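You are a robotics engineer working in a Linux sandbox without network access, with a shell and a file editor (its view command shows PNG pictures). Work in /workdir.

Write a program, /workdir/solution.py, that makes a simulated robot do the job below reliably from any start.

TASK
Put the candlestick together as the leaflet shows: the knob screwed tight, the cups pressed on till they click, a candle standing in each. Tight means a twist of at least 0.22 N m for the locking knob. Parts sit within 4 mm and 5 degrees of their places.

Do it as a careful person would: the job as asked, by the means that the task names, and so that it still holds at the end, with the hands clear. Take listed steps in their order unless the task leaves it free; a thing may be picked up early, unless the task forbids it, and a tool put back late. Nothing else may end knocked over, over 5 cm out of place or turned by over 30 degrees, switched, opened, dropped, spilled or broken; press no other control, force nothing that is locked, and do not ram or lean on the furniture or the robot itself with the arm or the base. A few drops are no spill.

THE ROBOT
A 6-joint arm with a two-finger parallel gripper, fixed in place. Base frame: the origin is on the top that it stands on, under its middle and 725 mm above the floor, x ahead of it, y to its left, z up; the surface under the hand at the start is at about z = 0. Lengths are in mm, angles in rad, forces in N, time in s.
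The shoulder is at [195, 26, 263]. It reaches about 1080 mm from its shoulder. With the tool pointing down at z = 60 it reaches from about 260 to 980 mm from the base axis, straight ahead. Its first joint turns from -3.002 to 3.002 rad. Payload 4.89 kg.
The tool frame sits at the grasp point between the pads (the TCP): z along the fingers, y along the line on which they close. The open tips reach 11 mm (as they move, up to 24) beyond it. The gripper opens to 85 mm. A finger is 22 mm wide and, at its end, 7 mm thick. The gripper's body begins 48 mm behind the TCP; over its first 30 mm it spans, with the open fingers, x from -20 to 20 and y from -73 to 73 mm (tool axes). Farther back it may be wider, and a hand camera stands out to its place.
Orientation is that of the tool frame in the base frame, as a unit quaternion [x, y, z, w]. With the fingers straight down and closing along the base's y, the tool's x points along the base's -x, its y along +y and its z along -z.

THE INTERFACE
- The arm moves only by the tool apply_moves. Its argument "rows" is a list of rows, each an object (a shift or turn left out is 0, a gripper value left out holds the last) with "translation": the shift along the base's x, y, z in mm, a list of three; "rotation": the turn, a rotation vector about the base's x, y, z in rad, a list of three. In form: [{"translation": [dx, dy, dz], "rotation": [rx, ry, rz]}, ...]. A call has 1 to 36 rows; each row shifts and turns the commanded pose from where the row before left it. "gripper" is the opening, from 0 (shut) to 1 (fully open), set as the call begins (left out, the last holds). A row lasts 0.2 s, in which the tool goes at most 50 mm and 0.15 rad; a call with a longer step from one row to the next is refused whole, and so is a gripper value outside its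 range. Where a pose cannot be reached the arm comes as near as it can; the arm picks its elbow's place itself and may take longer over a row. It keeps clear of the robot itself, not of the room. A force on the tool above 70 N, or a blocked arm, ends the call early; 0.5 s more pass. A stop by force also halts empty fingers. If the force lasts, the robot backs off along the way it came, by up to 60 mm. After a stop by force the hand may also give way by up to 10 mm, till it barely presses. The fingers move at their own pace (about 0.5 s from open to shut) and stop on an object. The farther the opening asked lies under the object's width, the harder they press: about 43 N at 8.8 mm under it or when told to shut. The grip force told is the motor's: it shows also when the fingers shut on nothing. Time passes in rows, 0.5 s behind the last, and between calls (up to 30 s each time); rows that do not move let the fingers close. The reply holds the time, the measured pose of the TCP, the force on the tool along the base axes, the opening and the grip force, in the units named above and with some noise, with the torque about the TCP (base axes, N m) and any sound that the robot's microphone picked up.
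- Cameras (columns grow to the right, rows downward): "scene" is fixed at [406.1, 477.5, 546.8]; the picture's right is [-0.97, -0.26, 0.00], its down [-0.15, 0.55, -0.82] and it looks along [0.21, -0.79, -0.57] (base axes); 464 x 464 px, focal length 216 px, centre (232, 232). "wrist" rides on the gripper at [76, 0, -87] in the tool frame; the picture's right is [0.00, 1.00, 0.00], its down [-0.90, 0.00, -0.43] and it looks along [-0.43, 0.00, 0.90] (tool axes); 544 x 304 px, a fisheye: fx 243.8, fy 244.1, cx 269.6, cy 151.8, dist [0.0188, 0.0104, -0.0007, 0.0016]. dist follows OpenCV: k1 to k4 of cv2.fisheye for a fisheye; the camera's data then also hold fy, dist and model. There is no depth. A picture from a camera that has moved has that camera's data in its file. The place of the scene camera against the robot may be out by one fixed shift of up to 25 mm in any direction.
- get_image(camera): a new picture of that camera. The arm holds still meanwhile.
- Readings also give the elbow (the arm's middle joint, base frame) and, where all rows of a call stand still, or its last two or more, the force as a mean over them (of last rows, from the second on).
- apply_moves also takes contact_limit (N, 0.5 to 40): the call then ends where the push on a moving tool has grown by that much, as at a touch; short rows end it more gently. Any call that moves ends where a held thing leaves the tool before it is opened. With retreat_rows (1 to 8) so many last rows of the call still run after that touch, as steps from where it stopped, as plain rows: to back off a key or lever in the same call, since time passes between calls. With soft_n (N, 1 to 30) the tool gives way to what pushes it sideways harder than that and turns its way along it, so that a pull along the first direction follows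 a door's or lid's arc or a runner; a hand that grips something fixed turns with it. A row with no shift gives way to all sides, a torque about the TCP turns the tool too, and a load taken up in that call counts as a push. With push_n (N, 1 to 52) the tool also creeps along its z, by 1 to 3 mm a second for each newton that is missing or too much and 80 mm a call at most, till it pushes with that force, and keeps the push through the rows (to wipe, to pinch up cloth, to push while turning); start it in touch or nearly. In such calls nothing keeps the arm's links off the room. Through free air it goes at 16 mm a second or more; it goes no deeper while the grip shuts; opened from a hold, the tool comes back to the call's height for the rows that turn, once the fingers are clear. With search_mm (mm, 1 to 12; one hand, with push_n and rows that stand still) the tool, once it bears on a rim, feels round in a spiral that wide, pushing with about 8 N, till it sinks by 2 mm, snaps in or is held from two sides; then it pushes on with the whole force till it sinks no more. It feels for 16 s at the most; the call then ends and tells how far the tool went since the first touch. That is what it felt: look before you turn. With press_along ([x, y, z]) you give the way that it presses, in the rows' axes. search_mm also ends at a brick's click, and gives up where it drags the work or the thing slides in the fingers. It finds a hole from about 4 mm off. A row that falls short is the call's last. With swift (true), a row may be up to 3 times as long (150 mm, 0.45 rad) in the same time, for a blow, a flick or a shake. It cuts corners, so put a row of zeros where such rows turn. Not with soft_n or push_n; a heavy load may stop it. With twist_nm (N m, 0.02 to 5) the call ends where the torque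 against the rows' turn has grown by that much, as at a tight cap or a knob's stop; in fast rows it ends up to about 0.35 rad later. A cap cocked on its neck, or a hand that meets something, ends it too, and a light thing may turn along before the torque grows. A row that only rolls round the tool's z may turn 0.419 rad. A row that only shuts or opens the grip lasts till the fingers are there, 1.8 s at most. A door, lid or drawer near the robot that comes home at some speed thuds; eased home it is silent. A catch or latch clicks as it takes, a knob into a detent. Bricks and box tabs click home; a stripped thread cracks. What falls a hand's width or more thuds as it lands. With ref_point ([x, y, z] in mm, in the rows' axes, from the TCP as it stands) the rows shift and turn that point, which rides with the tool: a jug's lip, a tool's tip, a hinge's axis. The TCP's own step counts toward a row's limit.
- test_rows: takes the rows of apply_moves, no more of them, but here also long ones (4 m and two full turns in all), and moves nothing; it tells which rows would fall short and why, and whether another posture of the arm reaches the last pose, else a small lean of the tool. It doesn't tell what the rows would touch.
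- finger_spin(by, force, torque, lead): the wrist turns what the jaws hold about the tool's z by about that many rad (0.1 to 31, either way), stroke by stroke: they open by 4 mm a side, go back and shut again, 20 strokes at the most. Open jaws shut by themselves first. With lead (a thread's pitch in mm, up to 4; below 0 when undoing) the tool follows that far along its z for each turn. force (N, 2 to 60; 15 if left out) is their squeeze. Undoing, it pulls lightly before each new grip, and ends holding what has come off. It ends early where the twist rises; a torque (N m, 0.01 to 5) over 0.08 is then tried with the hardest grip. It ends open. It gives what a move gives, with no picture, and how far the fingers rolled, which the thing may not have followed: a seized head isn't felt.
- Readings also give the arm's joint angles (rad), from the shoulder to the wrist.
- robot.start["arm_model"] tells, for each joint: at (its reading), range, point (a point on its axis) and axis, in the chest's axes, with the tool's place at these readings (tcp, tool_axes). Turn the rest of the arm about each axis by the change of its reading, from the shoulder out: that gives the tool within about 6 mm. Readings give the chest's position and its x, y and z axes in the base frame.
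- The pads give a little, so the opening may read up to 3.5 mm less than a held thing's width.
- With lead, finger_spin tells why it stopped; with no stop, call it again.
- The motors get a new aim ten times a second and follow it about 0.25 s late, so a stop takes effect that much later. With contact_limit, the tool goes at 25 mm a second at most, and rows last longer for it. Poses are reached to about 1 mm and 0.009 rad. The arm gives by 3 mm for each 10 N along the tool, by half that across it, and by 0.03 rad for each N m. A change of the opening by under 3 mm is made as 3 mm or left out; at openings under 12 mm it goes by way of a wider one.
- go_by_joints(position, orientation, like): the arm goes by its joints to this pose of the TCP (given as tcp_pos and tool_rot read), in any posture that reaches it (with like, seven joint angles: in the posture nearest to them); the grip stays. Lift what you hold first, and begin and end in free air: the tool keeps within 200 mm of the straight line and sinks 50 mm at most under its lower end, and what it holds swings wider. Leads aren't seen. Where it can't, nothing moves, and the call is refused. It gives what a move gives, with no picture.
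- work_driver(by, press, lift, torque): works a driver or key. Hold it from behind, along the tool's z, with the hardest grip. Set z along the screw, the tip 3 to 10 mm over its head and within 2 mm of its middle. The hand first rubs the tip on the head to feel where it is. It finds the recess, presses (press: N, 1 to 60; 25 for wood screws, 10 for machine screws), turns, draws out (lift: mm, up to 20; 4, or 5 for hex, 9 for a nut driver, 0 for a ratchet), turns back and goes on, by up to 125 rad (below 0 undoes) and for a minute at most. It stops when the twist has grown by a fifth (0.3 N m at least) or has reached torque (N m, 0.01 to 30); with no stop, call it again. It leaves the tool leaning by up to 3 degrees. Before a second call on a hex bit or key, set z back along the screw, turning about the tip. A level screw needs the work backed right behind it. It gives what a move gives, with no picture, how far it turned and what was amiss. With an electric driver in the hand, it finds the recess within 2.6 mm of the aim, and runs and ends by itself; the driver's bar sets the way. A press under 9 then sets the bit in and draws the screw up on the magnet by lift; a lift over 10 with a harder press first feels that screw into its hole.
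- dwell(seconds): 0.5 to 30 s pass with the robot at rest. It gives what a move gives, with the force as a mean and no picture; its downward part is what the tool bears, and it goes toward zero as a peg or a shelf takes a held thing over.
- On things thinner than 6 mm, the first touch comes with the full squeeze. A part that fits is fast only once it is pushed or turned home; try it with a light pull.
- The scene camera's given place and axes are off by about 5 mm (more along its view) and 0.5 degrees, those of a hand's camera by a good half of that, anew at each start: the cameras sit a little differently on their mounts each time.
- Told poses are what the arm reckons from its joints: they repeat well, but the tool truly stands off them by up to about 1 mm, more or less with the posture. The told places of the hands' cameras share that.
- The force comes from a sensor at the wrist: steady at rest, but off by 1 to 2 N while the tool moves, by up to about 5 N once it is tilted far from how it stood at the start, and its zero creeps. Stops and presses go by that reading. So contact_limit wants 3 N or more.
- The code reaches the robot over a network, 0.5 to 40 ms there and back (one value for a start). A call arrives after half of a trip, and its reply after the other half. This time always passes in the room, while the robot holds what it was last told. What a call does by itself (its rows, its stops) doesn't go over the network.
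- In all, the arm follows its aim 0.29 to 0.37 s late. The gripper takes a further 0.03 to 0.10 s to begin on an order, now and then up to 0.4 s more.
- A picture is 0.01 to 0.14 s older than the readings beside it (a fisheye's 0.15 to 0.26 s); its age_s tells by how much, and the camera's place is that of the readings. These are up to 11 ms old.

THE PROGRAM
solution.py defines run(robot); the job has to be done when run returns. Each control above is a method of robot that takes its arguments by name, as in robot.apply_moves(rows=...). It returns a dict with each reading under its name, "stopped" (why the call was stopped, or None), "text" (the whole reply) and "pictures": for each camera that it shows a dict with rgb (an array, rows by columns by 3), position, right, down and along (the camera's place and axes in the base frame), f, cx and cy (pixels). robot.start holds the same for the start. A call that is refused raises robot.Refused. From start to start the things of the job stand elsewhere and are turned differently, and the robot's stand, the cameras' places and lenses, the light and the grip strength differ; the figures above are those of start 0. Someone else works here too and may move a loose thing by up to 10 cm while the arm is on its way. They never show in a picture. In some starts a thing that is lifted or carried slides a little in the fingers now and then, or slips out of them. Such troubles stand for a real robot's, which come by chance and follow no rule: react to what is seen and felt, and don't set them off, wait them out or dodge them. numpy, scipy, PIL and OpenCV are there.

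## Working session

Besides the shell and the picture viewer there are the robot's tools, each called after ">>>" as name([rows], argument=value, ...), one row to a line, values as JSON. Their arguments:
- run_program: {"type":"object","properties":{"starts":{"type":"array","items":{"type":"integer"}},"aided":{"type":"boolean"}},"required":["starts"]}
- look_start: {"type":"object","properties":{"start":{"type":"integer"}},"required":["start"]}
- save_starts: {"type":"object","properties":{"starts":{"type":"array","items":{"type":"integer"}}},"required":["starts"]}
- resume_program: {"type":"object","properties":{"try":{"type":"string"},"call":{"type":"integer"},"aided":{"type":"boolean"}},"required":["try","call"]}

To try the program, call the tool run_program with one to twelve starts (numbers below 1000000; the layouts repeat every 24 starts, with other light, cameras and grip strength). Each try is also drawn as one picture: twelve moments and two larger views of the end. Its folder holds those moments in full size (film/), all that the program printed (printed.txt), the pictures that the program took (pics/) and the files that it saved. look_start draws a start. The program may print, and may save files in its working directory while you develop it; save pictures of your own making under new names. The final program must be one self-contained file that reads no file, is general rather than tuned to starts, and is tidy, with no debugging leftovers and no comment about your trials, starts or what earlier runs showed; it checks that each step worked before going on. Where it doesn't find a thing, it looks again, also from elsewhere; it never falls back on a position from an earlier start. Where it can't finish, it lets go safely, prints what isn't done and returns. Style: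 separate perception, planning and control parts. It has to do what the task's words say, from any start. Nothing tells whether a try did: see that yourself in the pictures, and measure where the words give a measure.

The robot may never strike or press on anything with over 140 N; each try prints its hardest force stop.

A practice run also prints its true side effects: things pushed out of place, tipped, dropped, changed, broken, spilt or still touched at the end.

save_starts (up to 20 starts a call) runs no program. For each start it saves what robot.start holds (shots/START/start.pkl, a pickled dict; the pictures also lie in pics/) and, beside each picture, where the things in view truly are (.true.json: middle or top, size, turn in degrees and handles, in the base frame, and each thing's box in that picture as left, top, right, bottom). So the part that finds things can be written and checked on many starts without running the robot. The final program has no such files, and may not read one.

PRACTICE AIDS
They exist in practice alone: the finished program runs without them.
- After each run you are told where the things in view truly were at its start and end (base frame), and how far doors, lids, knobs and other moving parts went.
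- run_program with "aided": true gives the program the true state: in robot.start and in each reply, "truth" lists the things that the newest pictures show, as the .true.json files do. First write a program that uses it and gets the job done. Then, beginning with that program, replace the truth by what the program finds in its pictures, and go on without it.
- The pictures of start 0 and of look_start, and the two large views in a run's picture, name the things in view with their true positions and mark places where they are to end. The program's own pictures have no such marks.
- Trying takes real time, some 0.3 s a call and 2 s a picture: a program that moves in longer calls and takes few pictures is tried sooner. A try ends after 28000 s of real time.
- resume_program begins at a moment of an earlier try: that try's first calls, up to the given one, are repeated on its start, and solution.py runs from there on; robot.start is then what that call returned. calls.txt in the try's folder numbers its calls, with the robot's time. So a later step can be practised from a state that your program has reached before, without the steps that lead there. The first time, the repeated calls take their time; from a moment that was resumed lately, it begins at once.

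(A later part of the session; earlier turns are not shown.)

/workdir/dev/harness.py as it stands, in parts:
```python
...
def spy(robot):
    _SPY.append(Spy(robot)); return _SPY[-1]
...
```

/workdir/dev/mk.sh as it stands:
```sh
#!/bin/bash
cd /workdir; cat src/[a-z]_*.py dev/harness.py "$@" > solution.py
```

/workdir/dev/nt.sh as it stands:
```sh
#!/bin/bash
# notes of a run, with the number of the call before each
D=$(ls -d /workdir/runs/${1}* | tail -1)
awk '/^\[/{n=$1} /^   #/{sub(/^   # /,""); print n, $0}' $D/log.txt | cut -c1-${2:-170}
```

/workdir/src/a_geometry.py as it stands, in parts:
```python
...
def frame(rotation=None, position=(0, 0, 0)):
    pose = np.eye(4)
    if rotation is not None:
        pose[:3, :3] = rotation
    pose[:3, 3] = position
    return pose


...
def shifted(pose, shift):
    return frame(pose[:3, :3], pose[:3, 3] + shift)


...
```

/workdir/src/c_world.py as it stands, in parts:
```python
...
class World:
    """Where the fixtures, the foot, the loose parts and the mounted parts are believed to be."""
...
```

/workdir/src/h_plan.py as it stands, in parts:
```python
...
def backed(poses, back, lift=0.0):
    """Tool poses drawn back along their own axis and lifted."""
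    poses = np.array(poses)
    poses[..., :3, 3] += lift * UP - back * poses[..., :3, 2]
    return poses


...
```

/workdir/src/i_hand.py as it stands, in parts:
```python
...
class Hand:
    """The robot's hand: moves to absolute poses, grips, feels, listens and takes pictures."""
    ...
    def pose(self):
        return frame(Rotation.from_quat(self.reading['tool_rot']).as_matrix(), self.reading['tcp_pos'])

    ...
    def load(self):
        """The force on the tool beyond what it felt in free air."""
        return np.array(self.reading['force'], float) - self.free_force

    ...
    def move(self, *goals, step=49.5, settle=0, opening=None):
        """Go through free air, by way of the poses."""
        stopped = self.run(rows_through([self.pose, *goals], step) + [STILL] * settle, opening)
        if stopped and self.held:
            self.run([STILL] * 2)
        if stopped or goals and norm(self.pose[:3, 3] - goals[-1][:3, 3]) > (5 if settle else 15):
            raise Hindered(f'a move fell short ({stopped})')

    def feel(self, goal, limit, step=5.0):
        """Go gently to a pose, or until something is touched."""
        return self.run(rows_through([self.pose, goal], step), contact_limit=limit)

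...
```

>>> run_program(starts=[0,1,4,10,12,16], aided=true)

```text
start 0: the program ran to its end; ended at 658 s after 383 calls; force stops 0; side effects: none; picture: runs/014_start0/film.png
truly, at the start (base frame, mm): candlestick foot middle [384.0, -146.0, 57.0], turned 83.0 degrees; candlestick arm middle [282.0, 136.0, 40.0], turned 55.0 degrees; taper candle middle [624.0, -105.0, 54.0], turned -22.0 degrees; candlestick arm middle [316.0, 112.0, 40.0], turned 55.0 degrees; taper candle middle [670.0, -124.0, 54.0], turned -22.0 degrees; candlestick arm middle [351.0, 88.0, 40.0], turned 55.0 degrees; taper candle middle [717.0, -143.0, 54.0], turned -22.0 degrees; candlestick arm middle [385.0, 63.0, 40.0], turned 55.0 degrees; taper candle middle [763.0, -162.0, 54.0], turned -22.0 degrees; candle cup middle [618.0, -3.0, 18.0], turned 161.0 degrees; candle cup middle [562.0, -307.0, 18.0], turned -136.0 degrees; candle cup middle [786.0, -326.0, 18.0], turned -59.0 degrees; candle cup middle [614.0, -366.0, 18.0], turned 138.0 degrees; locking knob middle [473.0, -273.0, 20.0], turned 139.0 degrees
truly, at the end (base frame, mm): candlestick foot middle [402.0, -171.0, 57.0], turned 62.0 degrees; candlestick arm middle [373.0, -229.0, 86.0], turned -117.0 degrees; taper candle middle [353.0, -268.0, 166.0], turned -65.0 degrees; candlestick arm middle [432.0, -113.0, 85.0], turned 63.0 degrees; taper candle middle [452.0, -73.0, 165.0], turned -35.0 degrees; candlestick arm middle [460.0, -201.0, 85.0], turned -28.0 degrees; taper candle middle [306.0, -121.0, 166.0], turned -50.0 degrees; candlestick arm middle [345.0, -141.0, 86.0], turned 152.0 degrees; taper candle middle [499.0, -222.0, 165.0], turned -34.0 degrees; candle cup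 middle [353.0, -269.0, 120.0], turned 83.0 degrees; candle cup middle [499.0, -222.0, 120.0], turned -119.0 degrees; candle cup middle [452.0, -73.0, 120.0], turned -86.0 degrees; candle cup middle [305.0, -121.0, 120.0], turned 22.0 degrees; locking knob middle [402.0, -171.0, 122.0], turned -87.0 degrees; cup holder middle [654.0, -279.0, 12.0], turned -45.0 degrees
a cup is not where it was; trying again
The candlestick is put together.

start 1: the program ran to its end; ended at 647 s after 370 calls; force stops 0; side effects: none; picture: runs/014_start1/film.png
truly, at the start (base frame, mm): candlestick foot middle [267.0, -587.0, 57.0], turned -55.0 degrees; candlestick arm middle [240.0, -853.0, 40.0], turned 176.0 degrees; taper candle middle [176.0, -379.0, 54.0], turned 116.0 degrees; candlestick arm middle [243.0, -811.0, 40.0], turned 176.0 degrees; taper candle middle [153.0, -334.0, 54.0], turned 116.0 degrees; candlestick arm middle [246.0, -769.0, 40.0], turned 176.0 degrees; taper candle middle [131.0, -290.0, 54.0], turned 116.0 degrees; candlestick arm middle [249.0, -727.0, 40.0], turned 176.0 degrees; taper candle middle [109.0, -245.0, 54.0], turned 116.0 degrees; candle cup middle [321.0, -244.0, 18.0], turned -94.0 degrees; candle cup middle [167.0, -142.0, 18.0], turned -66.0 degrees; candle cup middle [378.0, -231.0, 18.0], turned 168.0 degrees; candle cup middle [390.0, -301.0, 18.0], turned -81.0 degrees; locking knob middle [108.0, -953.0, 20.0], turned 153.0 degrees; cup holder middle [274.0, -332.0, 12.0], turned 99.0 degrees; candle holder middle [142.0, -312.0, 14.0], turned 116.0 degrees
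truly, at the end (base frame, mm): candlestick foot middle [278.0, -578.0, 57.0], turned -64.0 degrees; candlestick arm middle [335.0, -548.0, 86.0], turned 28.0 degrees; taper candle middle [327.0, -676.0, 166.0], turned 128.0 degrees; candlestick arm middle [307.0, -636.0, 86.0], turned -63.0 degrees; taper candle middle [375.0, -528.0, 166.0], turned 146.0 degrees; candlestick arm middle [248.0, -521.0, 86.0], turned 117.0 degrees; taper candle middle [228.0, -481.0, 165.0], turned 170.0 degrees; candlestick arm middle [220.0, -608.0, 85.0], turned -153.0 degrees; candle cup middle [375.0, -527.0, 120.0], turned -109.0 degrees; candle cup middle [181.0, -628.0, 120.0], turned -70.0 degrees; candle cup middle [228.0, -481.0, 120.0], turned 151.0 degrees; candle cup middle [327.0, -675.0, 120.0], turned -49.0 degrees; locking knob middle [278.0, -578.0, 122.0], turned 167.0 degrees; arm holder middle [245.0, -790.0, 11.0], turned 86.0 degrees; cup holder middle [274.0, -332.0, 12.0], turned 99.0 degrees; leaflet middle [-66.0, -514.0, 133.0], turned 90.0 degrees
The candlestick is put together.

start 4: the program ran to its end; ended at 473 s after 509 calls; force stops 0; side effects: none; picture: runs/014_start4/film.png
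truly, at the start (base frame, mm): candlestick foot middle [290.0, -300.0, 57.0], turned -165.0 degrees; candlestick arm middle [374.0, -16.0, 40.0], turned -18.0 degrees; taper candle middle [353.0, -458.0, 54.0], turned -90.0 degrees; candlestick arm middle [361.0, -55.0, 40.0], turned -18.0 degrees; taper candle middle [353.0, -508.0, 54.0], turned -90.0 degrees; candlestick arm middle [348.0, -95.0, 40.0], turned -18.0 degrees; taper candle middle [353.0, -558.0, 54.0], turned -90.0 degrees; candlestick arm middle [335.0, -135.0, 40.0], turned -18.0 degrees; taper candle middle [353.0, -608.0, 54.0], turned -90.0 degrees; candle cup middle [305.0, -480.0, 20.0], turned -90.0 degrees; candle cup middle [426.0, -664.0, 18.0], turned 67.0 degrees; candle cup middle [87.0, -360.0, 18.0], turned -96.0 degrees; candle cup middle [197.0, -726.0, 18.0], turned 78.0 degrees; locking knob middle [129.0, -449.0, 20.0], turned 153.0 degrees; arm holder middle [354.0, -75.0, 11.0], turned -108.0 degrees; leaflet middle [567.0, -375.0, 133.0], turned -90.0 degrees
truly, at the end (base frame, mm): candlestick foot middle [283.0, -311.0, 57.0], turned -168.0 degrees; candlestick arm middle [270.0, -247.0, 86.0], turned 102.0 degrees; taper candle middle [353.0, -458.0, 54.0], turned -90.0 degrees; candlestick arm middle [298.0, -374.0, 86.0], turned -75.0 degrees; taper candle middle [353.0, -508.0, 54.0], turned -90.0 degrees; candlestick arm middle [220.0, -325.0, 86.0], turned -166.0 degrees; taper candle middle [353.0, -558.0, 54.0], turned -90.0 degrees; candlestick arm middle [346.0, -297.0, 86.0], turned 13.0 degrees; taper candle middle [353.0, -608.0, 54.0], turned -90.0 degrees; candle cup middle [38.0, -460.0, 18.0], turned 34.0 degrees; candle cup middle [177.0, -336.0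, 120.0], turned -2.0 degrees; candle cup middle [390.0, -287.0, 120.0], turned -38.0 degrees; candle cup middle [309.0, -417.0, 120.0], turned 79.0 degrees; locking knob middle [283.0, -311.0, 122.0], turned -167.0 degrees; cup holder middle [237.0, -592.0, 12.0], turned -88.0 degrees; candle holder middle [353.0, -533.0, 14.0], turned -90.0 degrees
a move fell short (None); trying again
a move fell short (None); trying again
a move fell short (None); trying again
there is no free way for the arm; trying again
there is no free way for the arm; trying again
there is no free way for the arm; trying again
there is no free way for the arm; trying again
there is no free way for the arm; trying again
there is no free way for the arm; trying again
Stopped: too much went wrong with the cups.
Stopped: there is no free way for the arm.
Not mounted: 1 cup(s), 4 candle(s).

start 10: the program ran to its end; ended at 661 s after 376 calls; force stops 0; side effects: none; picture: runs/014_start10/film.png
truly, at the start (base frame, mm): candlestick foot middle [310.0, -170.0, 57.0], turned -165.0 degrees; candlestick arm middle [348.0, 214.0, 40.0], turned 33.0 degrees; taper candle middle [675.0, -129.0, 54.0], turned -48.0 degrees; candlestick arm middle [371.0, 178.0, 40.0], turned 33.0 degrees; taper candle middle [709.0, -166.0, 54.0], turned -48.0 degrees; candlestick arm middle [394.0, 143.0, 40.0], turned 33.0 degrees; taper candle middle [742.0, -204.0, 54.0], turned -48.0 degrees; candlestick arm middle [416.0, 108.0, 40.0], turned 33.0 degrees; taper candle middle [776.0, -241.0, 54.0], turned -48.0 degrees; candle cup middle [719.0, -358.0, 19.0], turned 95.0 degrees; candle cup middle [624.0, -211.0, 17.0], turned -53.0 degrees; candle cup middle [557.0, -163.0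, 18.0], turned 18.0 degrees; candle cup middle [751.0, -83.0, 18.0], turned -1.0 degrees; locking knob middle [253.0, 245.0, 20.0], turned -78.0 degrees; cup holder middle [624.0, -272.0, 12.0], turned -40.0 degrees; candle holder middle [725.0, -185.0, 14.0], turned -48.0 degrees
truly, at the end (base frame, mm): candlestick foot middle [297.0, -168.0, 57.0], turned -178.0 degrees; candlestick arm middle [232.0, -172.0, 86.0], turned -177.0 degrees; taper candle middle [406.0, -165.0, 165.0], turned 0.0 degrees; candlestick arm middle [300.0, -233.0, 85.0], turned -87.0 degrees; taper candle middle [302.0, -278.0, 165.0], turned -90.0 degrees; candlestick arm middle [295.0, -103.0, 86.0], turned 92.0 degrees; taper candle middle [294.0, -59.0, 166.0], turned -30.0 degrees; candlestick arm middle [361.0, -166.0, 86.0], turned 1.0 degrees; taper candle middle [189.0, -175.0, 166.0], turned -106.0 degrees; candle cup middle [294.0, -59.0, 120.0], turned 146.0 degrees; candle cup middle [188.0, -174.0, 120.0], turned -79.0 degrees; candle cup middle [302.0, -277.0, 120.0], turned -40.0 degrees; candle cup middle [406.0, -165.0, 120.0], turned 27.0 degrees; locking knob middle [297.0, -168.0, 122.0], turned -155.0 degrees; cup holder middle [624.0, -272.0, 12.0], turned -40.0 degrees; arm holder middle [382.0, 160.0, 11.0], turned -57.0 degrees
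The candlestick is put together.

start 12: the program ran to its end; ended at 1113 s after 653 calls; force stops 0; side effects: none; picture: runs/014_start12/film.png
truly, at the start (base frame, mm): candlestick foot middle [197.0, -582.0, 57.0], turned 67.0 degrees; candlestick arm middle [212.0, -873.0, 40.0], turned 166.0 degrees; taper candle middle [170.0, -372.0, 54.0], turned 82.0 degrees; candlestick arm middle [222.0, -832.0, 40.0], turned 166.0 degrees; taper candle middle [177.0, -323.0, 54.0], turned 82.0 degrees; candlestick arm middle [232.0, -791.0, 40.0], turned 166.0 degrees; taper candle middle [184.0, -273.0, 54.0], turned 82.0 degrees; candlestick arm middle [242.0, -750.0, 40.0], turned 166.0 degrees; taper candle middle [191.0, -224.0, 54.0], turned 82.0 degrees; candle cup middle [366.0, -264.0, 18.0], turned 2.0 degrees; candle cup middle [82.0, -242.0, 18.0], turned 120.0 degrees; candle cup middle [188.0, -135.0, 18.0], turned 171.0 degrees; candle cup middle [346.0, -387.0, 18.0], turned -90.0 degrees; locking knob middle [351.0, -464.0, 20.0], turned 73.0 degrees; cup holder middle [286.0, -306.0, 12.0], turned 97.0 degrees; candle holder middle [181.0, -298.0, 14.0], turned 82.0 degrees
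truly, at the end (base frame, mm): candlestick foot middle [188.0, -579.0, 57.0], turned 58.0 degrees; candlestick arm middle [222.0, -524.0, 85.0], turned 60.0 degrees; taper candle middle [281.0, -638.0, 166.0], turned 95.0 degrees; candlestick arm middle [243.0, -614.0, 86.0], turned -32.0 degrees; taper candle middle [99.0, -517.0, 165.0], turned 71.0 degrees; candlestick arm middle [154.0, -634.0, 85.0], turned -122.0 degrees; taper candle middle [244.0, -485.0, 165.0], turned 57.0 degrees; candlestick arm middle [135.0, -543.0, 86.0], turned 144.0 degrees; taper candle middle [131.0, -673.0, 165.0], turned 77.0 degrees; candle cup middle [99.0, -517.0, 120.0], turned 1.0 degrees; candle cup middle [131.0, -672.0, 120.0], turned -154.0 degrees; candle cup middle [244.0, -485.0, 120.0], turned 127.0 degrees; candle cup middle [281.0, -638.0, 120.0], turned 103.0 degrees; locking knob middle [188.0, -579.0, 122.0], turned 92.0 degrees
a candle does not sit right; trying again
a candle is not where it was; trying again
no loose candle was found; trying again
no loose candle was found; trying again
no loose candle was found; trying again
no loose candle was found; trying again
no loose candle was found; trying again
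no loose candle was found; trying again
no loose candle was found; trying again
no loose candle was found; trying again
Stopped: too much went wrong with the candles.
Not mounted: 1 candle(s).

start 16: the program ran to its end; ended at 769 s after 450 calls; force stops 0; side effects: none; picture: runs/014_start16/film.png
truly, at the start (base frame, mm): candlestick foot middle [312.0, -255.0, 57.0], turned -90.0 degrees; candlestick arm middle [413.0, 6.0, 40.0], turned 3.0 degrees; taper candle middle [407.0, -472.0, 54.0], turned -106.0 degrees; candlestick arm middle [415.0, -36.0, 40.0], turned 3.0 degrees; taper candle middle [394.0, -520.0, 54.0], turned -106.0 degrees; candlestick arm middle [417.0, -78.0, 40.0], turned 3.0 degrees; taper candle middle [380.0, -568.0, 54.0], turned -106.0 degrees; candlestick arm middle [419.0, -120.0, 40.0], turned 3.0 degrees; taper candle middle [367.0, -616.0, 54.0], turned -106.0 degrees; candle cup middle [226.0, -722.0, 18.0], turned 171.0 degrees; candle cup middle [214.0, -419.0, 18.0], turned -96.0 degrees; candle cup middle [446.0, -400.0, 18.0], turned 3.0 degrees; candle cup middle [149.0, -557.0, 18.0], turned -159.0 degrees; locking knob middle [154.0, -250.0, 20.0], turned -155.0 degrees; leaflet middle [616.0, -288.0, 133.0], turned -93.0 degrees; arm holder middle [416.0, -57.0, 11.0], turned -87.0 degrees
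truly, at the end (base frame, mm): candlestick foot middle [317.0, -245.0, 57.0], turned -106.0 degrees; candlestick arm middle [254.0, -229.0, 86.0], turned 167.0 degrees; taper candle middle [289.0, -351.0, 165.0], turned -119.0 degrees; candlestick arm middle [379.0, -263.0, 86.0], turned -15.0 degrees; taper candle middle [422.0, -274.0, 166.0], turned 74.0 degrees; candlestick arm middle [335.0, -183.0, 86.0], turned 73.0 degrees; taper candle middle [211.0, -219.0, 165.0], turned 149.0 degrees; candlestick arm middle [301.0, -308.0, 86.0], turned -104.0 degrees; taper candle middle [348.0, -141.0, 165.0], turned -76.0 degrees; candle cup middle [348.0, -141.0, 120.0], turned -114.0 degrees; candle cup middle [211.0, -219.0, 120.0], turned 171.0 degrees; candle cup middle [422.0, -274.0, 120.0], turned 30.0 degrees; candle cup middle [290.0, -351.0, 120.0], turned 143.0 degrees; locking knob middle [317.0, -245.0, 122.0], turned 100.0 degrees; candle holder middle [387.0, -544.0, 14.0], turned -106.0 degrees; cup holder middle [265.0, -560.0, 12.0], turned -90.0 degrees
The candlestick is put together.
```

```bash
cd /workdir; cat > dev/seg.sh <<'E'
#!/bin/bash
# seg.sh run from to [width]
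D=$(ls -d /workdir/runs/${1}* | tail -1)
grep -v "\] test\|\] picture" $D/log.txt | awk -F'[][]' -v a=$2 -v b=$3 '/^\[/{n=$2} n>=a&&n<=b' | sed "s/apply_moves//; s/stopped=None//; s/; the commanded pose[^|]*//g; s/| hardest.*//; s/mean force.*\]//; s/the force on the tool changed by as much as was asked/TOUCH/g; s/'//g; s/\(gripper: 0\...\)[0-9]*/\1/; s/| stopped.*//" | cut -c1-${4:-210}
E
chmod +x dev/seg.sh; cat > dev/foot.py <<'E'
import sys,pickle,glob,os
for run in sys.argv[1:]:
    last=None; o=[]
    for f in sorted(glob.glob(f'/workdir/runs/{run}/v*.pkl')):
        for t in pickle.load(open(f,'rb'))['truth'] or []:
            if 'foot' in t['name']:
                c=(*t['centre'][:2],t['yaw'],t['tilt'])
                if last is None or max(abs(a-b) for a,b in zip(c,last))>1.5: o.append(f"[{os.path.basename(f)[1:-4]}] "+','.join(f'{x:.0f}' for x in c)); last=c
    print(run,' '.join(o))
E
python3 dev/foot.py 014_start{0,1,4,10,12,16} 013_start{0,9,13,20}; dev/nt.sh 014_start0 | grep -n "knob"
```

```text
014_start0 [002] 384,-146,83,0 [247] 392,-159,74,0 [278] 402,-171,62,0
014_start1 [002] 267,-587,-55,0 [221] 274,-588,-59,0 [281] 278,-578,-64,0
014_start4 [002] 290,-300,-165,0 [170] 291,-297,-168,0 [201] 291,-308,-176,0 [220] 285,-309,-172,0 [230] 282,-310,-169,0
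014_start10 [002] 310,-170,-165,0 [215] 298,-163,-174,0 [289] 297,-168,-178,0
014_start12 [002] 197,-582,67,0 [039] 194,-580,66,0 [175] 193,-575,63,0 [230] 188,-579,58,0
014_start16 [002] 312,-255,-90,0 [178] 319,-242,-102,0 [243] 317,-245,-106,0
013_start0 [002] 384,-146,83,0
013_start9 [002] 525,-45,-178,0 [055] 521,-45,-176,0
013_start13 [002] 533,-2,-56,0
013_start20 [002] 605,-97,108,0 [053] 603,-97,107,0
5:[22] spot knob ((0.75 (474.00 -274.00 19.00) True))
43:[115] pick knob (0 11 0 None 32.30) 6 0.71 [0.0 0.8 -0.1] [473.5 -274.1 19.4]
45:[122] held knob 0.76 [-0.1 0.1 0.0] [0.0 0.4 -0.0]
47:[124] insert knob 7.97 [0.1 -0.2]
48:[162] knob 0.87
```

```bash
cd /workdir; dev/seg.sh 014_start0 228 278 330 | grep -v "at grip" | head -60
```

```text
[228] t=404.7  6 {contact_limit: 7} p=[617.9, -2.9, 40.5] q2=0.59 F=[0.6, -0.2, -0.7] M=[0.01, 0.07, 0.0] w=44.9 g=0.1  
[229] t=406.2  3 {gripper: 0.17} p=[618.0, -3.0, 40.7] q2=0.588 F=[0.4, -0.1, 0.1] M=[-0.01, 0.04, -0.01] w=26.9 g=42.6  
[230] t=407.6  4 {} p=[617.9, -2.5, 88.5] q2=0.487 F=[-0.1, 0.0, -1.7] M=[-0.01, 0.0, -0.01] w=26.9 g=42.6  
[232] t=411.3  15 {} p=[369.8, -254.5, 194.6] q2=-0.056 F=[0.4, -0.2, -0.7] M=[0.01, 0.04, 0.0] w=26.9 g=42.6  
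   # held cup 0.79 [-0.6 -0.1 -0.1] [-0.1 -0.8 -0.0]
   # carrier 2 0.78 [0.1 1.0 -1.0] [-0.1 -0.6 0.1]
[234] t=413.1  4 {} p=[370.6, -253.5, 160.0] q2=0.03 F=[0.1, 0.0, -1.3] M=[-0.02, 0.01, 0.0] w=26.9 g=42.8  
[235] t=414.4  7 {contact_limit: 5} p=[371.3, -254.4, 155.4] q2=0.042 F=[0.2, 0.1, -1.3] M=[-0.08, 0.0, -0.01] w=26.9 g=43.0 stopped=stopped in row 4: TOUCH
   # insert cup 12.42 [0.2 -1.1]
[236] t=432.2  2 {push_n: 10, search_mm: 3.5, press_along: [0, 0, -1]} p=[366.3, -259.9, 147.9] q2=0.054 F=[5.9, -5.9, 5.6] M=[-0.18, -0.09, -0.04] w=26.9 g=42.5  
[237] t=433.3  2 {} p=[365.9, -259.9, 148.1] q2=0.056 F=[3.7, -5.4, 1.8] M=[-0.22, -0.06, -0.02] w=26.9 g=42.7  
[238] t=434.3  2 {} p=[365.9, -259.9, 148.1] q2=0.058 F=[1.7, -4.0, -0.7] M=[-0.21, 0.03, -0.02] w=26.9 g=42.8  
[239] t=435.3  2 {} p=[365.9, -260.1, 148.1] q2=0.059 F=[0.3, -1.5, -0.6] M=[-0.01, 0.0, -0.02] w=26.9 g=42.8  
   # searched 5.12 [-5.2 -6.8]
[240] t=452.6  2 {push_n: 10, search_mm: 3.5, press_along: [0, 0, -1]} p=[363.8, -266.8, 147.5] q2=0.066 F=[5.3, 7.0, 5.4] M=[0.25, -0.07, -0.05] w=26.9 g=42.9  
[241] t=453.6  2 {} p=[363.6, -266.3, 147.7] q2=0.063 F=[3.9, 4.6, 3.6] M=[0.16, -0.09, -0.02] w=26.9 g=42.7  
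[242] t=454.6  2 {} p=[363.6, -266.2, 147.8] q2=0.063 F=[2.0, 3.6, 0.9] M=[0.1, -0.03, -0.02] w=26.9 g=42.4  
[243] t=455.7  2 {} p=[363.3, -265.9, 148.2] q2=0.061 F=[2.4, 0.3, -1.6] M=[0.04, -0.09, -0.01] w=26.9 g=42.1  
   # searched 5.22 [-7.8 -12.6]
[244] t=456.9  3 {} p=[363.1, -266.7, 195.9] q2=-0.045 F=[0.1, -0.2, -1.3] M=[0.0, 0.02, -0.01] w=26.9 g=42.3  
[246] t=458.2  3 {} p=[371.5, -253.2, 194.1] q2=-0.047 F=[0.2, -1.0, -1.3] M=[0.12, 0.03, 0.0] w=26.9 g=42.7  
   # held cup 0.84 [0.5 0.1 3.2] [-0.1 -0.1 -0.0]
   # carrier 2 0.38 [1.5 -0.3 -1.1] [0.3 -1.2 0.7]
[249] t=461.7  12 {} p=[519.8, -89.5, 307.0] q2=0.377 F=[0.8, 0.2, -2.2] M=[-0.07, 0.26, -0.01] w=26.9 g=42.7  
[252] t=467.2  24 {} p=[458.9, -77.6, 325.5] q2=-0.237 F=[0.1, -0.1, -1.3] M=[-0.01, 0.01, 0.0] w=26.9 g=43.3  
[255] t=469.4  6 {} p=[385.9, -169.2, 243.2] q2=-0.216 F=[-0.3, -0.4, -0.9] M=[0.04, -0.05, 0.0] w=26.9 g=42.7  
[258] t=471.7  8 {} p=[395.3, -75.4, 217.5] q2=-0.222 F=[0.9, -0.2, -1.2] M=[-0.04, 0.11, -0.02] w=26.9 g=42.9  
[261] t=476.9  21 {} p=[363.7, -184.8, 239.3] q2=-0.267 F=[0.3, 0.4, -0.9] M=[-0.06, 0.03, -0.01] w=26.9 g=42.7  
   # foot [390.0 -160.0 0.0] 0.82 [391.6 -158.9 -0.1] [-2.0 1.6 -4.3]
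[264] t=482.2  14 {} p=[364.4, -264.2, 197.9] q2=-0.049 F=[0.1, 0.2, -0.5] M=[-0.06, 0.02, 0.0] w=26.9 g=43.5  
   # held cup 0.80 [-0.4 -0.0 0.5] [0.0 -0.4 -0.0]
   # carrier 2 0.80 [0.0 -0.3 0.1] [0.2 0.2 0.1]
[266] t=483.9  4 {} p=[363.1, -263.3, 164.1] q2=0.021 F=[0.5, -0.3, -0.7] M=[0.0, 0.07, 0.0] w=26.9 g=42.0  
[267] t=485.4  7 {contact_limit: 5} p=[363.7, -265.3, 155.2] q2=0.047 F=[0.4, -0.5, -1.3] M=[0.0, 0.04, -0.01] w=26.9 g=43.1 stopped=stopped in row 5: TOUCH
   # insert cup 8.62 [0.2 -1.1]
[268] t=498.6  2 {push_n: 10, search_mm: 3.5, press_along: [0, 0, -1]} p=[353.4, -270.7, 147.5] q2=0.056 F=[6.7, 5.9, 6.4] M=[0.24, -0.15, -0.03] w=26.9 g=43.0  
[269] t=499.6  2 {} p=[353.5, -270.2, 147.9] q2=0.056 F=[4.2, 3.9, 3.4] M=[0.07, -0.13, -0.02] w=26.9 g=42.4  
[270] t=500.7  2 {} p=[353.4, -270.1, 147.8] q2=0.056 F=[2.5, 2.7, 0.5] M=[0.08, -0.06, -0.01] w=26.9 g=42.6  
   # searched 1.22 [-10.1 -5.9]
[271] t=503.1  9 {contact_limit: 25} p=[353.7, -270.7, 142.3] q2=0.072 F=[1.1, 3.7, 20.1] M=[0.11, -0.03, -0.02] w=26.9 g=42.9  heard: snap
[272] t=504.2  2 {} p=[353.9, -269.8, 142.7] q2=0.07 F=[4.2, 1.0, 3.3] M=[-0.15, -0.21, -0.03] w=26.9 g=42.7  
[273] t=505.2  2 {} p=[353.7, -269.7, 142.7] q2=0.07 F=[3.8, 0.1, 0.0] M=[-0.14, 0.01, -0.05] w=26.9 g=43.0  
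[274] t=506.4  2 {gripper: 0.52} p=[353.4, -270.1, 142.3] q2=0.07 F=[0.3, -0.6, -0.6] M=[0.05, 0.03, 0.0] w=44.4 g=0.0  
[275] t=508.1  5 {} p=[353.8, -271.4, 211.8] q2=-0.082 F=[0.1, 0.4, -0.7] M=[-0.1, 0.0, -0.01] w=44.9 g=0.1  
[277] t=512.5  8 {gripper: 0.52} p=[505.8, -309.2, 108.6] q2=0.405 F=[-0.3, -0.9, 0.1] M=[0.07, -0.02, 0.09] w=44.4 g=0.2  
   # pick cup (0 10 20 None 26.90) 22 0.75 [-0.9 0.6 0.3] [529.8 -323.5 17.3]
```

```bash
cd /workdir/dev; for s in 0 1 4 10 12 16; do echo == $s; ./nt.sh 014_start$s 130 | grep "insert\|searched\|held\|carrier" | sed 's/^\(\S*\) held/\n\1 held/' | tr '\n' '~' | sed 's/~~/\n/g; s/~\[[0-9]*\]/;/g; s/^~//; s/^;//' | grep "insert cup\|searched" | sed 's/held //; s/carrier//; s/insert [a-z]*/INS/; s/searched/S/g'; echo; done
```

```text
== 0
[174] cup 0.78 [-1.1 0.1 -0.4] [0.0 -1.1 0.0];  3 0.82 [-0.5 -1.6 -0.9] [-0.7 -0.2 -0.1]; INS 1.47 [0.7 0.4]
[216] cup 0.86 [-0.3 -0.0 -0.1] [-0.2 -1.5 0.0];  0 0.83 [0.1 -0.1 -1.1] [0.1 -0.5 -0.2]; INS 8.04 [0.1 0.3]; S 0.34 [-2.4 2.4]
[233] cup 0.79 [-0.6 -0.1 -0.1] [-0.1 -0.8 -0.0];  2 0.78 [0.1 1.0 -1.0] [-0.1 -0.6 0.1]; INS 12.42 [0.2 -1.1]; S 5.12 [-5.2 -6.8]; S 5.22 [-7.8 -12.6]
[265] cup 0.80 [-0.4 -0.0 0.5] [0.0 -0.4 -0.0];  2 0.80 [0.0 -0.3 0.1] [0.2 0.2 0.1]; INS 8.62 [0.2 -1.1]; S 1.22 [-10.1 -5.9]
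[303] cup 0.71 [0.9 0.1 5.2] [-0.1 -0.6 0.0];  1 0.76 [-0.5 1.8 -1.0] [0.2 -0.2 -0.8]; INS 1.50 [-0.1 -0.1]

== 1
 arm 0.88 [-0.0 0.3 0.1] [0.1 0.0 -0.3];  0 0.93 [0.1 0.0 -0.1] [0.0 -0.0 0.0]; INS 18.87 [-0.1 -0.5]; S -0.43 [-0.3 -0.1]
[63] arm 0.94 [0.5 0.0 0.1] [0.3 1.0 -0.0];  2 0.90 [0.2 0.1 0.0] [0.0 -0.0 -0.2]; INS 4.76 [-0.1 -0.5]; S -0.54 [-0.8 -0.6]
[79] arm 0.94 [-0.1 0.1 -0.0] [0.4 0.3 0.0];  1 0.91 [0.1 -0.5 -0.0] [0.0 -0.0 -0.2]; INS 19.85 [-0.3 -0.3]; S -0.65 [-1.4 0.9]
[167] cup 0.86 [-0.5 0.1 0.2] [-0.1 -1.7 -0.0];  0 0.78 [0.3 -0.1 -0.8] [-0.2 -0.3 -0.0]; INS 9.36 [0.0 0.3]; S 1.36 [3.8 -7.4]
[203] cup 0.89 [-0.1 -0.1 0.1] [0.0 0.0 -0.0];  3 0.80 [1.3 0.8 -1.6] [0.2 -1.2 -0.6]; INS 0.44 [0.0 -1.2]
[218] cup 0.86 [0.7 0.1 -1.5] [-0.1 0.4 -0.0];  1 0.85 [0.7 -0.7 -1.4] [-0.3 -1.1 -0.2]; INS 1.26 [0.3 -0.3]
[233] cup 0.69 [0.4 0.0 -1.2] [-0.1 -1.6 -0.0];  2 0.77 [-0.4 -0.4 -0.1] [-0.5 -0.1 -0.2]; INS 9.96 [-0.2 0.2]; S 1.96 [-3.5 -3.1]
[334] candle 0.63 [-2.8 -0.1 3.2] [0.0 0.4 -0.0];  2 0.32 [-0.4 -1.2 0.0] [0.1 -0.1 -0.0]; INS 8.35 [-0.5 -0.1]; S 8.15 [1.1 -1.3]

== 4
[144] cup 0.86 [-0.6 -0.0 -0.3] [0.0 -1.7 0.0];  3 0.82 [0.7 -1.1 -1.4] [0.0 -1.0 0.3]; INS 1.58 [0.1 -0.9]
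[159] cup 0.76 [-1.0 0.0 -0.5] [-0.1 -1.8 -0.0];  0 0.82 [-0.3 -0.5 -0.4] [-0.1 -0.3 0.0]; INS 8.23 [0.8 -0.6]; S 0.43 [2.8 4.4]
[189] cup 0.88 [-0.4 -0.0 0.2] [-0.0 -0.5 -0.0];  2 0.74 [0.0 1.6 0.2] [0.7 0.3 -0.7]; INS 10.37 [-0.1 0.3]; S 3.17 [-3.1 2.6]; S 2.17 [-2.3 2.6]

== 10
[147] cup 0.86 [-0.1 0.0 -0.2] [0.1 -1.2 0.0];  3 0.72 [-1.1 0.3 -0.2] [-0.5 0.2 0.0]; INS 1.85 [-0.2 0.0]
[164] cup 0.73 [-0.7 0.1 0.6] [0.1 -1.1 0.0];  0 0.80 [0.4 -0.3 -1.3] [-0.1 -0.6 0.1]; INS 0.86 [1.1 -0.9]
[204] cup 0.87 [1.1 0.2 -2.0] [-0.0 -1.5 0.0];  1 0.74 [-0.7 -0.9 -0.0] [-0.5 -0.1 0.6]; INS 11.39 [-0.2 0.5]; S 4.19 [1.1 6.2]; S 3.79 [6.4 11.9]
[277] cup 0.74 [-1.0 0.2 2.2] [-0.0 -2.5 -0.0];  2 0.73 [-0.2 1.5 -0.2] [-0.0 -0.1 -0.5]; INS 3.48 [0.1 0.1]; S 4.18 [-2.5 1.9]
[359] candle 0.79 [0.7 0.1 -0.4] [0.1 0.2 0.0];  2 0.57 [-2.0 1.3 0.0] [-0.6 -0.8 0.1]; INS 18.12 [-0.8 -0.5]; S 0.72 [-2.0 -0.7]~

== 12
 arm 0.91 [-0.9 -0.1 0.5] [-0.1 0.4 0.2];  1 0.96 [0.1 -0.4 0.0] [-0.0 0.0 0.1]; INS 30.04 [-0.8 -0.5]; S -1.26 [-3.6 3.4]
[160] cup 0.89 [-1.9 -0.1 -0.1] [-0.2 -2.1 -0.0];  0 0.79 [0.2 -0.0 -1.2] [-0.2 -0.5 -0.0]; INS 8.73 [-0.3 0.5]; S 0.13 [-1.0 6.4]
[199] cup 0.82 [-0.0 0.0 0.0] [-0.1 -0.0 -0.0];  2 0.82 [-0.2 -0.3 0.2] [-0.1 0.3 0.0]; INS 1.41 [-0.4 -0.5]
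[219] cup 0.77 [-0.2 -0.0 0.2] [-0.1 -0.1 -0.0];  1 0.79 [0.3 0.1 -0.3] [-0.1 -0.2 0.1]; INS 7.93 [-0.3 0.5]; S -0.67 [-2.1 5.2]
[255] cup 0.84 [1.4 0.1 -1.3] [0.0 0.7 -0.0];  3 0.83 [0.4 0.3 -1.2] [0.2 -0.4 -0.4]; INS 2.27 [0.1 0.6]
[339] candle 0.88 [-0.1 -0.1 0.1] [0.1 0.1 -0.0];  1 0.44 [-3.0 8.5 -0.5] [-0.4 0.3 0.0]; INS 18.68 [-0.9 -0.3]; S 18.18 [0.5 1.9]
[347] candle 0.85 [0.5 0.0 -0.6] [-0.0 -1.0 -0.0];  1 0.37 [-2.8 4.7 -0.3] [0.2 1.0 -0.0]; INS 18.94 [-0.7 -0.8]; S -1.16 [-1.7 -3.8]

== 16
 arm 0.88 [-0.0 0.3 0.1] [0.1 0.0 -0.3];  0 0.93 [0.1 0.0 -0.1] [0.0 -0.0 0.0]; INS 18.87 [-0.1 -0.5]; S -0.43 [-0.3 -0.1]
[63] arm 0.94 [0.5 0.0 0.1] [0.3 1.0 -0.0];  2 0.90 [0.2 0.1 0.0] [0.0 -0.0 -0.2]; INS 4.76 [-0.1 -0.5]; S -0.54 [-0.8 -0.6]
[79] arm 0.94 [-0.1 0.1 -0.0] [0.4 0.3 0.0];  1 0.91 [0.1 -0.5 -0.0] [0.0 -0.0 -0.2]; INS 19.85 [-0.3 -0.3]; S -0.65 [-1.4 0.9]
[167] cup 0.86 [-0.5 0.1 0.2] [-0.1 -1.7 -0.0];  0 0.78 [0.3 -0.1 -0.8] [-0.2 -0.3 -0.0]; INS 9.36 [0.0 0.3]; S 1.36 [3.8 -7.4]
[203] cup 0.89 [-0.1 -0.1 0.1] [0.0 0.0 -0.0];  3 0.80 [1.3 0.8 -1.6] [0.2 -1.2 -0.6]; INS 0.44 [0.0 -1.2]
[218] cup 0.86 [0.7 0.1 -1.5] [-0.1 0.4 -0.0];  1 0.85 [0.7 -0.7 -1.4] [-0.3 -1.1 -0.2]; INS 1.26 [0.3 -0.3]
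[233] cup 0.69 [0.4 0.0 -1.2] [-0.1 -1.6 -0.0];  2 0.77 [-0.4 -0.4 -0.1] [-0.5 -0.1 -0.2]; INS 9.96 [-0.2 0.2]; S 1.96 [-3.5 -3.1]
[334] candle 0.63 [-2.8 -0.1 3.2] [0.0 0.4 -0.0];  2 0.32 [-0.4 -1.2 0.0] [0.1 -0.1 -0.0]; INS 8.35 [-0.5 -0.1]; S 8.15 [1.1 -1.3]
```

```bash
cd /workdir; sed -i 's#D=$(ls -d /workdir/runs/${1}\* | tail -1)#D=/workdir/runs/$1#' dev/nt.sh dev/seg.sh; cat > dev/x1.py <<'E'

def run(robot):
    robot = spy(robot); hand = Hand(robot, World())
    aim = frame(hand.pose[:3, :3], (371.1, -253.3, 143.0)); hand.move(backed(aim, 0, 17), settle=3); hand.free_force = np.array(hand.reading['force'])
    print('tool x', aim[:3, 0])
    for dx, dy in [(x, y) for y in (-3, -1.5, 0, 1.5, 3) for x in (-3, -1.5, 0, 1.5, 3)]:
        g = shifted(aim, (dx, dy, 0))
        hand.move(backed(g, 0, 15), settle=2); p0 = hand.pose[:3, 3] - aim[:3, 3]
        hand.feel(backed(g, 0, 5), 3.5, step=0.8)
        print(dx, dy, p0[:2], hand.pose[:3, 3] - aim[:3, 3], hand.load)
        hand.move(backed(hand.pose, 0, aim[2, 3] + 15 - hand.pose[2, 3]))
E
dev/mk.sh dev/x1.py
```

```text
(no output)
```

>>> resume_program(try="014_start0", call=234, aided=true)

```text
start 0: the program ran to its end; ended at 503 s after 76 calls; force stops 0; side effects: cs cup0 is still touched; picture: runs/015_start0/film.png
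truly, at the start (base frame, mm): candlestick foot middle [384.0, -146.0, 57.0], turned 83.0 degrees; candlestick arm middle [282.0, 136.0, 40.0], turned 55.0 degrees; taper candle middle [624.0, -105.0, 54.0], turned -22.0 degrees; candlestick arm middle [316.0, 112.0, 40.0], turned 55.0 degrees; taper candle middle [670.0, -124.0, 54.0], turned -22.0 degrees; candlestick arm middle [351.0, 88.0, 40.0], turned 55.0 degrees; taper candle middle [717.0, -143.0, 54.0], turned -22.0 degrees; candlestick arm middle [385.0, 63.0, 40.0], turned 55.0 degrees; taper candle middle [763.0, -162.0, 54.0], turned -22.0 degrees; candle cup middle [618.0, -3.0, 18.0], turned 161.0 degrees; candle cup middle [562.0, -307.0, 18.0], turned -136.0 degrees; candle cup middle [786.0, -326.0, 18.0], turned -59.0 degrees; candle cup middle [614.0, -366.0, 18.0], turned 138.0 degrees; locking knob middle [473.0, -273.0, 20.0], turned 139.0 degrees
truly, at the end (base frame, mm): candlestick foot middle [384.0, -146.0, 57.0], turned 83.0 degrees; candlestick arm middle [376.0, -210.0, 86.0], turned -97.0 degrees; taper candle middle [624.0, -105.0, 54.0], turned -22.0 degrees; candlestick arm middle [392.0, -81.0, 86.0], turned 83.0 degrees; taper candle middle [670.0, -124.0, 54.0], turned -22.0 degrees; candlestick arm middle [448.0, -154.0, 86.0], turned -7.0 degrees; taper candle middle [717.0, -143.0, 54.0], turned -22.0 degrees; candlestick arm middle [320.0, -138.0, 86.0], turned 173.0 degrees; taper candle middle [763.0, -162.0, 54.0], turned -22.0 degrees; candle cup middle [374.0, -250.0, 131.0], turned 93.0 degrees; candle cup middle [493.0, -159.0, 120.0], turned -99.0 degrees; candle cup middle [397.0, -37.0, 120.0], turned -67.0 degrees; candle cup middle [530.0, -323.0, 18.0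], turned 139.0 degrees; locking knob middle [384.0, -146.0, 122.0], turned -67.0 degrees; cup holder middle [654.0, -279.0, 12.0], turned -45.0 degrees; candle holder middle [694.0, -134.0, 14.0], turned -22.0 degrees
tool x [-0.79  0.61  0.02]
-3 -3 [-3. -3.] [-3.  -3.  14.7] [0.2 0.2 0.9]
-1.5 -3 [-2.1 -2.5] [-2.1 -2.5 14.8] [0.  0.  0.7]
0 -3 [ 0.  -3.1] [ 0.2 -2.9 13.5] [0.6 0.7 0.5]
1.5 -3 [ 1.6 -3.4] [ 1.3 -2.9 13.8] [-0.4  1.   0.3]
3 -3 [ 3.1 -2.8] [ 2.8 -2.7 14.8] [-0.1  0.   1.1]
-3 -1.5 [-2.7 -2.1] [-2.8 -1.8 14.8] [ 0.2 -0.2  1. ]
-1.5 -1.5 [-1.6 -1.7] [-0.8 -1.5 13.5] [ 1.1 -0.4  1.3]
0 -1.5 [ 0.6 -1.1] [ 0.6 -1.2  5.3] [ 0.2 -0.4  1.1]
1.5 -1.5 [ 1.3 -1. ] [ 1.2 -1.4 12.7] [ 0.2 -0.4  1.2]
3 -1.5 [ 3.3 -1.7] [ 3.3 -1.7 14.7] [0.2 0.3 0.7]
-3 0 [-3.   0.4] [-3.   0.3 14.8] [-0.1 -0.3  1. ]
-1.5 0 [-1.5 -0.6] [-1.  -0.4 14. ] [ 1.4 -2.1  1.3]
0 0 [ 0.  -0.2] [ 0.1 -0.7 13.5] [ 0.4 -0.9  0.8]
1.5 0 [ 2.  -0.3] [ 1.5 -0.6 14. ] [-0.6  0.1  1. ]
3 0 [3.3 0.9] [ 3.3  0.9 14.8] [-0.2  0.1  1.1]
-3 1.5 [-2.4  1.5] [-2.6  1.4 15. ] [0.7 0.4 1. ]
-1.5 1.5 [-1.8  1.7] [-1.8  1.6 14.8] [0.  0.2 1.1]
0 1.5 [0.1 1.2] [ 0.1  1.2 14.9] [0.1 0.  1.4]
1.5 1.5 [1.  1.3] [ 1.   1.3 14.9] [-0.1  0.6  0.9]
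3 1.5 [3.1 1.9] [ 3.1  1.8 14.7] [-0.1 -0.2  0.8]
-3 3 [-2.3  3.1] [-2.3  3.1 14.9] [-0.1  0.4  0.8]
-1.5 3 [-2.3  3. ] [-1.9  2.9 14.8] [0.1 0.2 0.6]
0 3 [0.4 2.5] [ 0.5  2.4 14.9] [-0.2  0.2  0.3]
1.5 3 [1.2 3.6] [ 1.2  3.6 14.8] [-0.7 -0.3  1. ]
3 3 [2.5 3.1] [ 3.1  3.3 15. ] [0.1 0.  1.4]
```

```bash
cd /workdir/dev; ./nt.sh 014_start12 150 | awk -F'[][]' '$2>=300 && $2<=420' | grep -v "at grip\|spot" | head -40; ./nt.sh 014_start16 150 | awk -F'[][]' '$2>=305 && $2<=345' | grep -v "at grip\|spot"; ./nt.sh 014_start4 150 | awk -F'[][]' '$2>=198 && $2<=260' | grep -v "at grip\|spot" | head -30
```

```text
[300] foot [190.0 -580.0 0.0] 0.90 [188.9 -579.7 -0.2] [2.3 3.1 -0.9]
[303] held candle 0.90 [-0.6 0.0 1.7] [0.3 -0.2 0.0]
[303] carrier 0 0.66 [0.5 3.5 -0.3] [1.1 -0.6 0.0]
[305] insert candle -0.25 [-0.0 -0.0]
[308] confirm candle 0 0.75 [-0.2 -0.7 -0.2] 0.40
[311] pick candle (0 20 0 None 19.80) 0 0.82 [-0.8 -0.1 -0.0] [178.4 -323.2 53.9]
[318] held candle 0.86 [0.0 -0.1 -0.0] [-0.1 0.2 -0.0]
[318] carrier 2 0.66 [2.9 9.0 0.0] [0.5 0.3 0.1]
[321] held candle 0.88 [-0.0 0.0 0.1] [-0.0 0.1 0.0]
[321] carrier 2 0.51 [-0.1 0.3 -0.2] [0.4 0.0 0.0]
[336] foot [190.0 -580.0 0.0] 0.86 [189.0 -579.6 -0.2] [2.3 3.1 -0.9]
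[339] held candle 0.88 [-0.1 -0.1 0.1] [0.1 0.1 -0.0]
[339] carrier 1 0.44 [-3.0 8.5 -0.5] [-0.4 0.3 0.0]
[341] insert candle 18.68 [-0.9 -0.3]
[343] searched 18.18 [0.5 1.9]
[347] held candle 0.85 [0.5 0.0 -0.6] [-0.0 -1.0 -0.0]
[347] carrier 1 0.37 [-2.8 4.7 -0.3] [0.2 1.0 -0.0]
[349] insert candle 18.94 [-0.7 -0.8]
[350] searched -1.16 [-1.7 -3.8]
[353] confirm candle 1 0.71 [1.1 6.5 0.1] 2.19
[362] examined candle 0.76 [97.5 -518.5 165.0] 0.27
[362] SETBACK a candle does not sit right
[366] pick candle (0 20 0 None 19.80) 0 0.57 [-12.9 -12.9 -111.0] [97.5 -518.5 165.0]
[369] pick candle (0 8 -10 None 19.80) 51 0.00 [0.0 0.0 -0.0] [84.6 -531.4 54.1]
[378] examined candle 0.36 [103.3 -512.5 81.2] 161.19
[378] SETBACK a candle is not where it was
[391] pick candle (0 20 -10 None 19.80) 10 0.78 [-0.8 1.8 -0.0] [192.2 -225.5 54.0]
[398] held candle 0.79 [0.5 -0.0 -0.6] [-0.0 0.1 0.0]
[398] carrier 2 0.83 [0.2 -0.2 0.1] [-0.3 -0.8 -0.0]
[400] insert candle 0.54 [-0.4 -0.0]
[403] confirm candle 2 0.84 [0.5 0.9 -0.1] 0.58
[306] confirm candle 1 0.87 [0.2 -1.5 0.1] 0.22
[309] pick candle (0 20 -30 None 19.80) 22 0.80 [-1.0 -0.4 0.1] [381.8 -567.3 53.9]
[316] held candle 0.63 [-4.8 0.2 5.6] [0.1 1.1 0.1]
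[316] carrier 2 0.52 [-1.5 2.9 0.0] [0.3 0.2 0.0]
[331] foot [320.0 -245.0 0.0] 0.91 [317.6 -245.0 -0.2] [-1.2 0.9 -5.6]
[334] held candle 0.63 [-2.8 -0.1 3.2] [0.0 0.4 -0.0]
[334] carrier 2 0.32 [-0.4 -1.2 0.0] [0.1 -0.1 -0.0]
[336] insert candle 8.35 [-0.5 -0.1]
[338] searched 8.15 [1.1 -1.3]
[342] held candle 0.62 [3.0 -0.1 0.9] [0.2 7.5 0.1]
[342] carrier 2 0.84 [0.3 4.4 0.0] [0.0 0.2 -0.0]
[345] held candle 0.79 [-1.9 0.3 -2.2] [-0.1 -5.9 -0.1]
[345] carrier 2 0.87 [-0.2 -0.1 0.1] [0.3 0.8 0.0]
[207] holder 0.90 [0.5 0.1 -0.0]
[207] holder 0.90 [1.7 2.3 -0.3]
[207] examined cup 0.74 [304.7 -480.7 19.0] 93.06
[210] pick cup (0 9 110 None 39.00) 417 0.77 [-0.1 0.2 0.4] [304.7 -480.7 19.0]
[211] SETBACK a move fell short (None)
[220] pick cup (0 9 110 None 39.00) 417 0.71 [-0.0 -0.1 0.3] [304.7 -480.5 19.4]
[221] SETBACK a move fell short (None)
[230] pick cup (0 9 -110 None 39.00) 423 0.64 [0.1 0.1 0.0] [304.6 -480.5 19.7]
[235] no way 0 True
[236] no way 1 True
[237] no way 2 True
[238] no way 3 True
[239] no way 4 True
[240] no way 5 True
[243] held cup 0.70 [0.3 -0.0 0.0] [0.1 1.5 -0.2]
[245] put down cup 107.00 [-0.5 0.4 -0.7]
[247] SETBACK a move fell short (None)
[251] no way 0 True
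[252] no way 1 True
[253] no way 2 True
[254] no way 3 True
[255] no way 4 True
[256] no way 5 True
[257] no way 6 True
[258] no way 7 True
[259] no way 8 True
[260] no way 9 True
```

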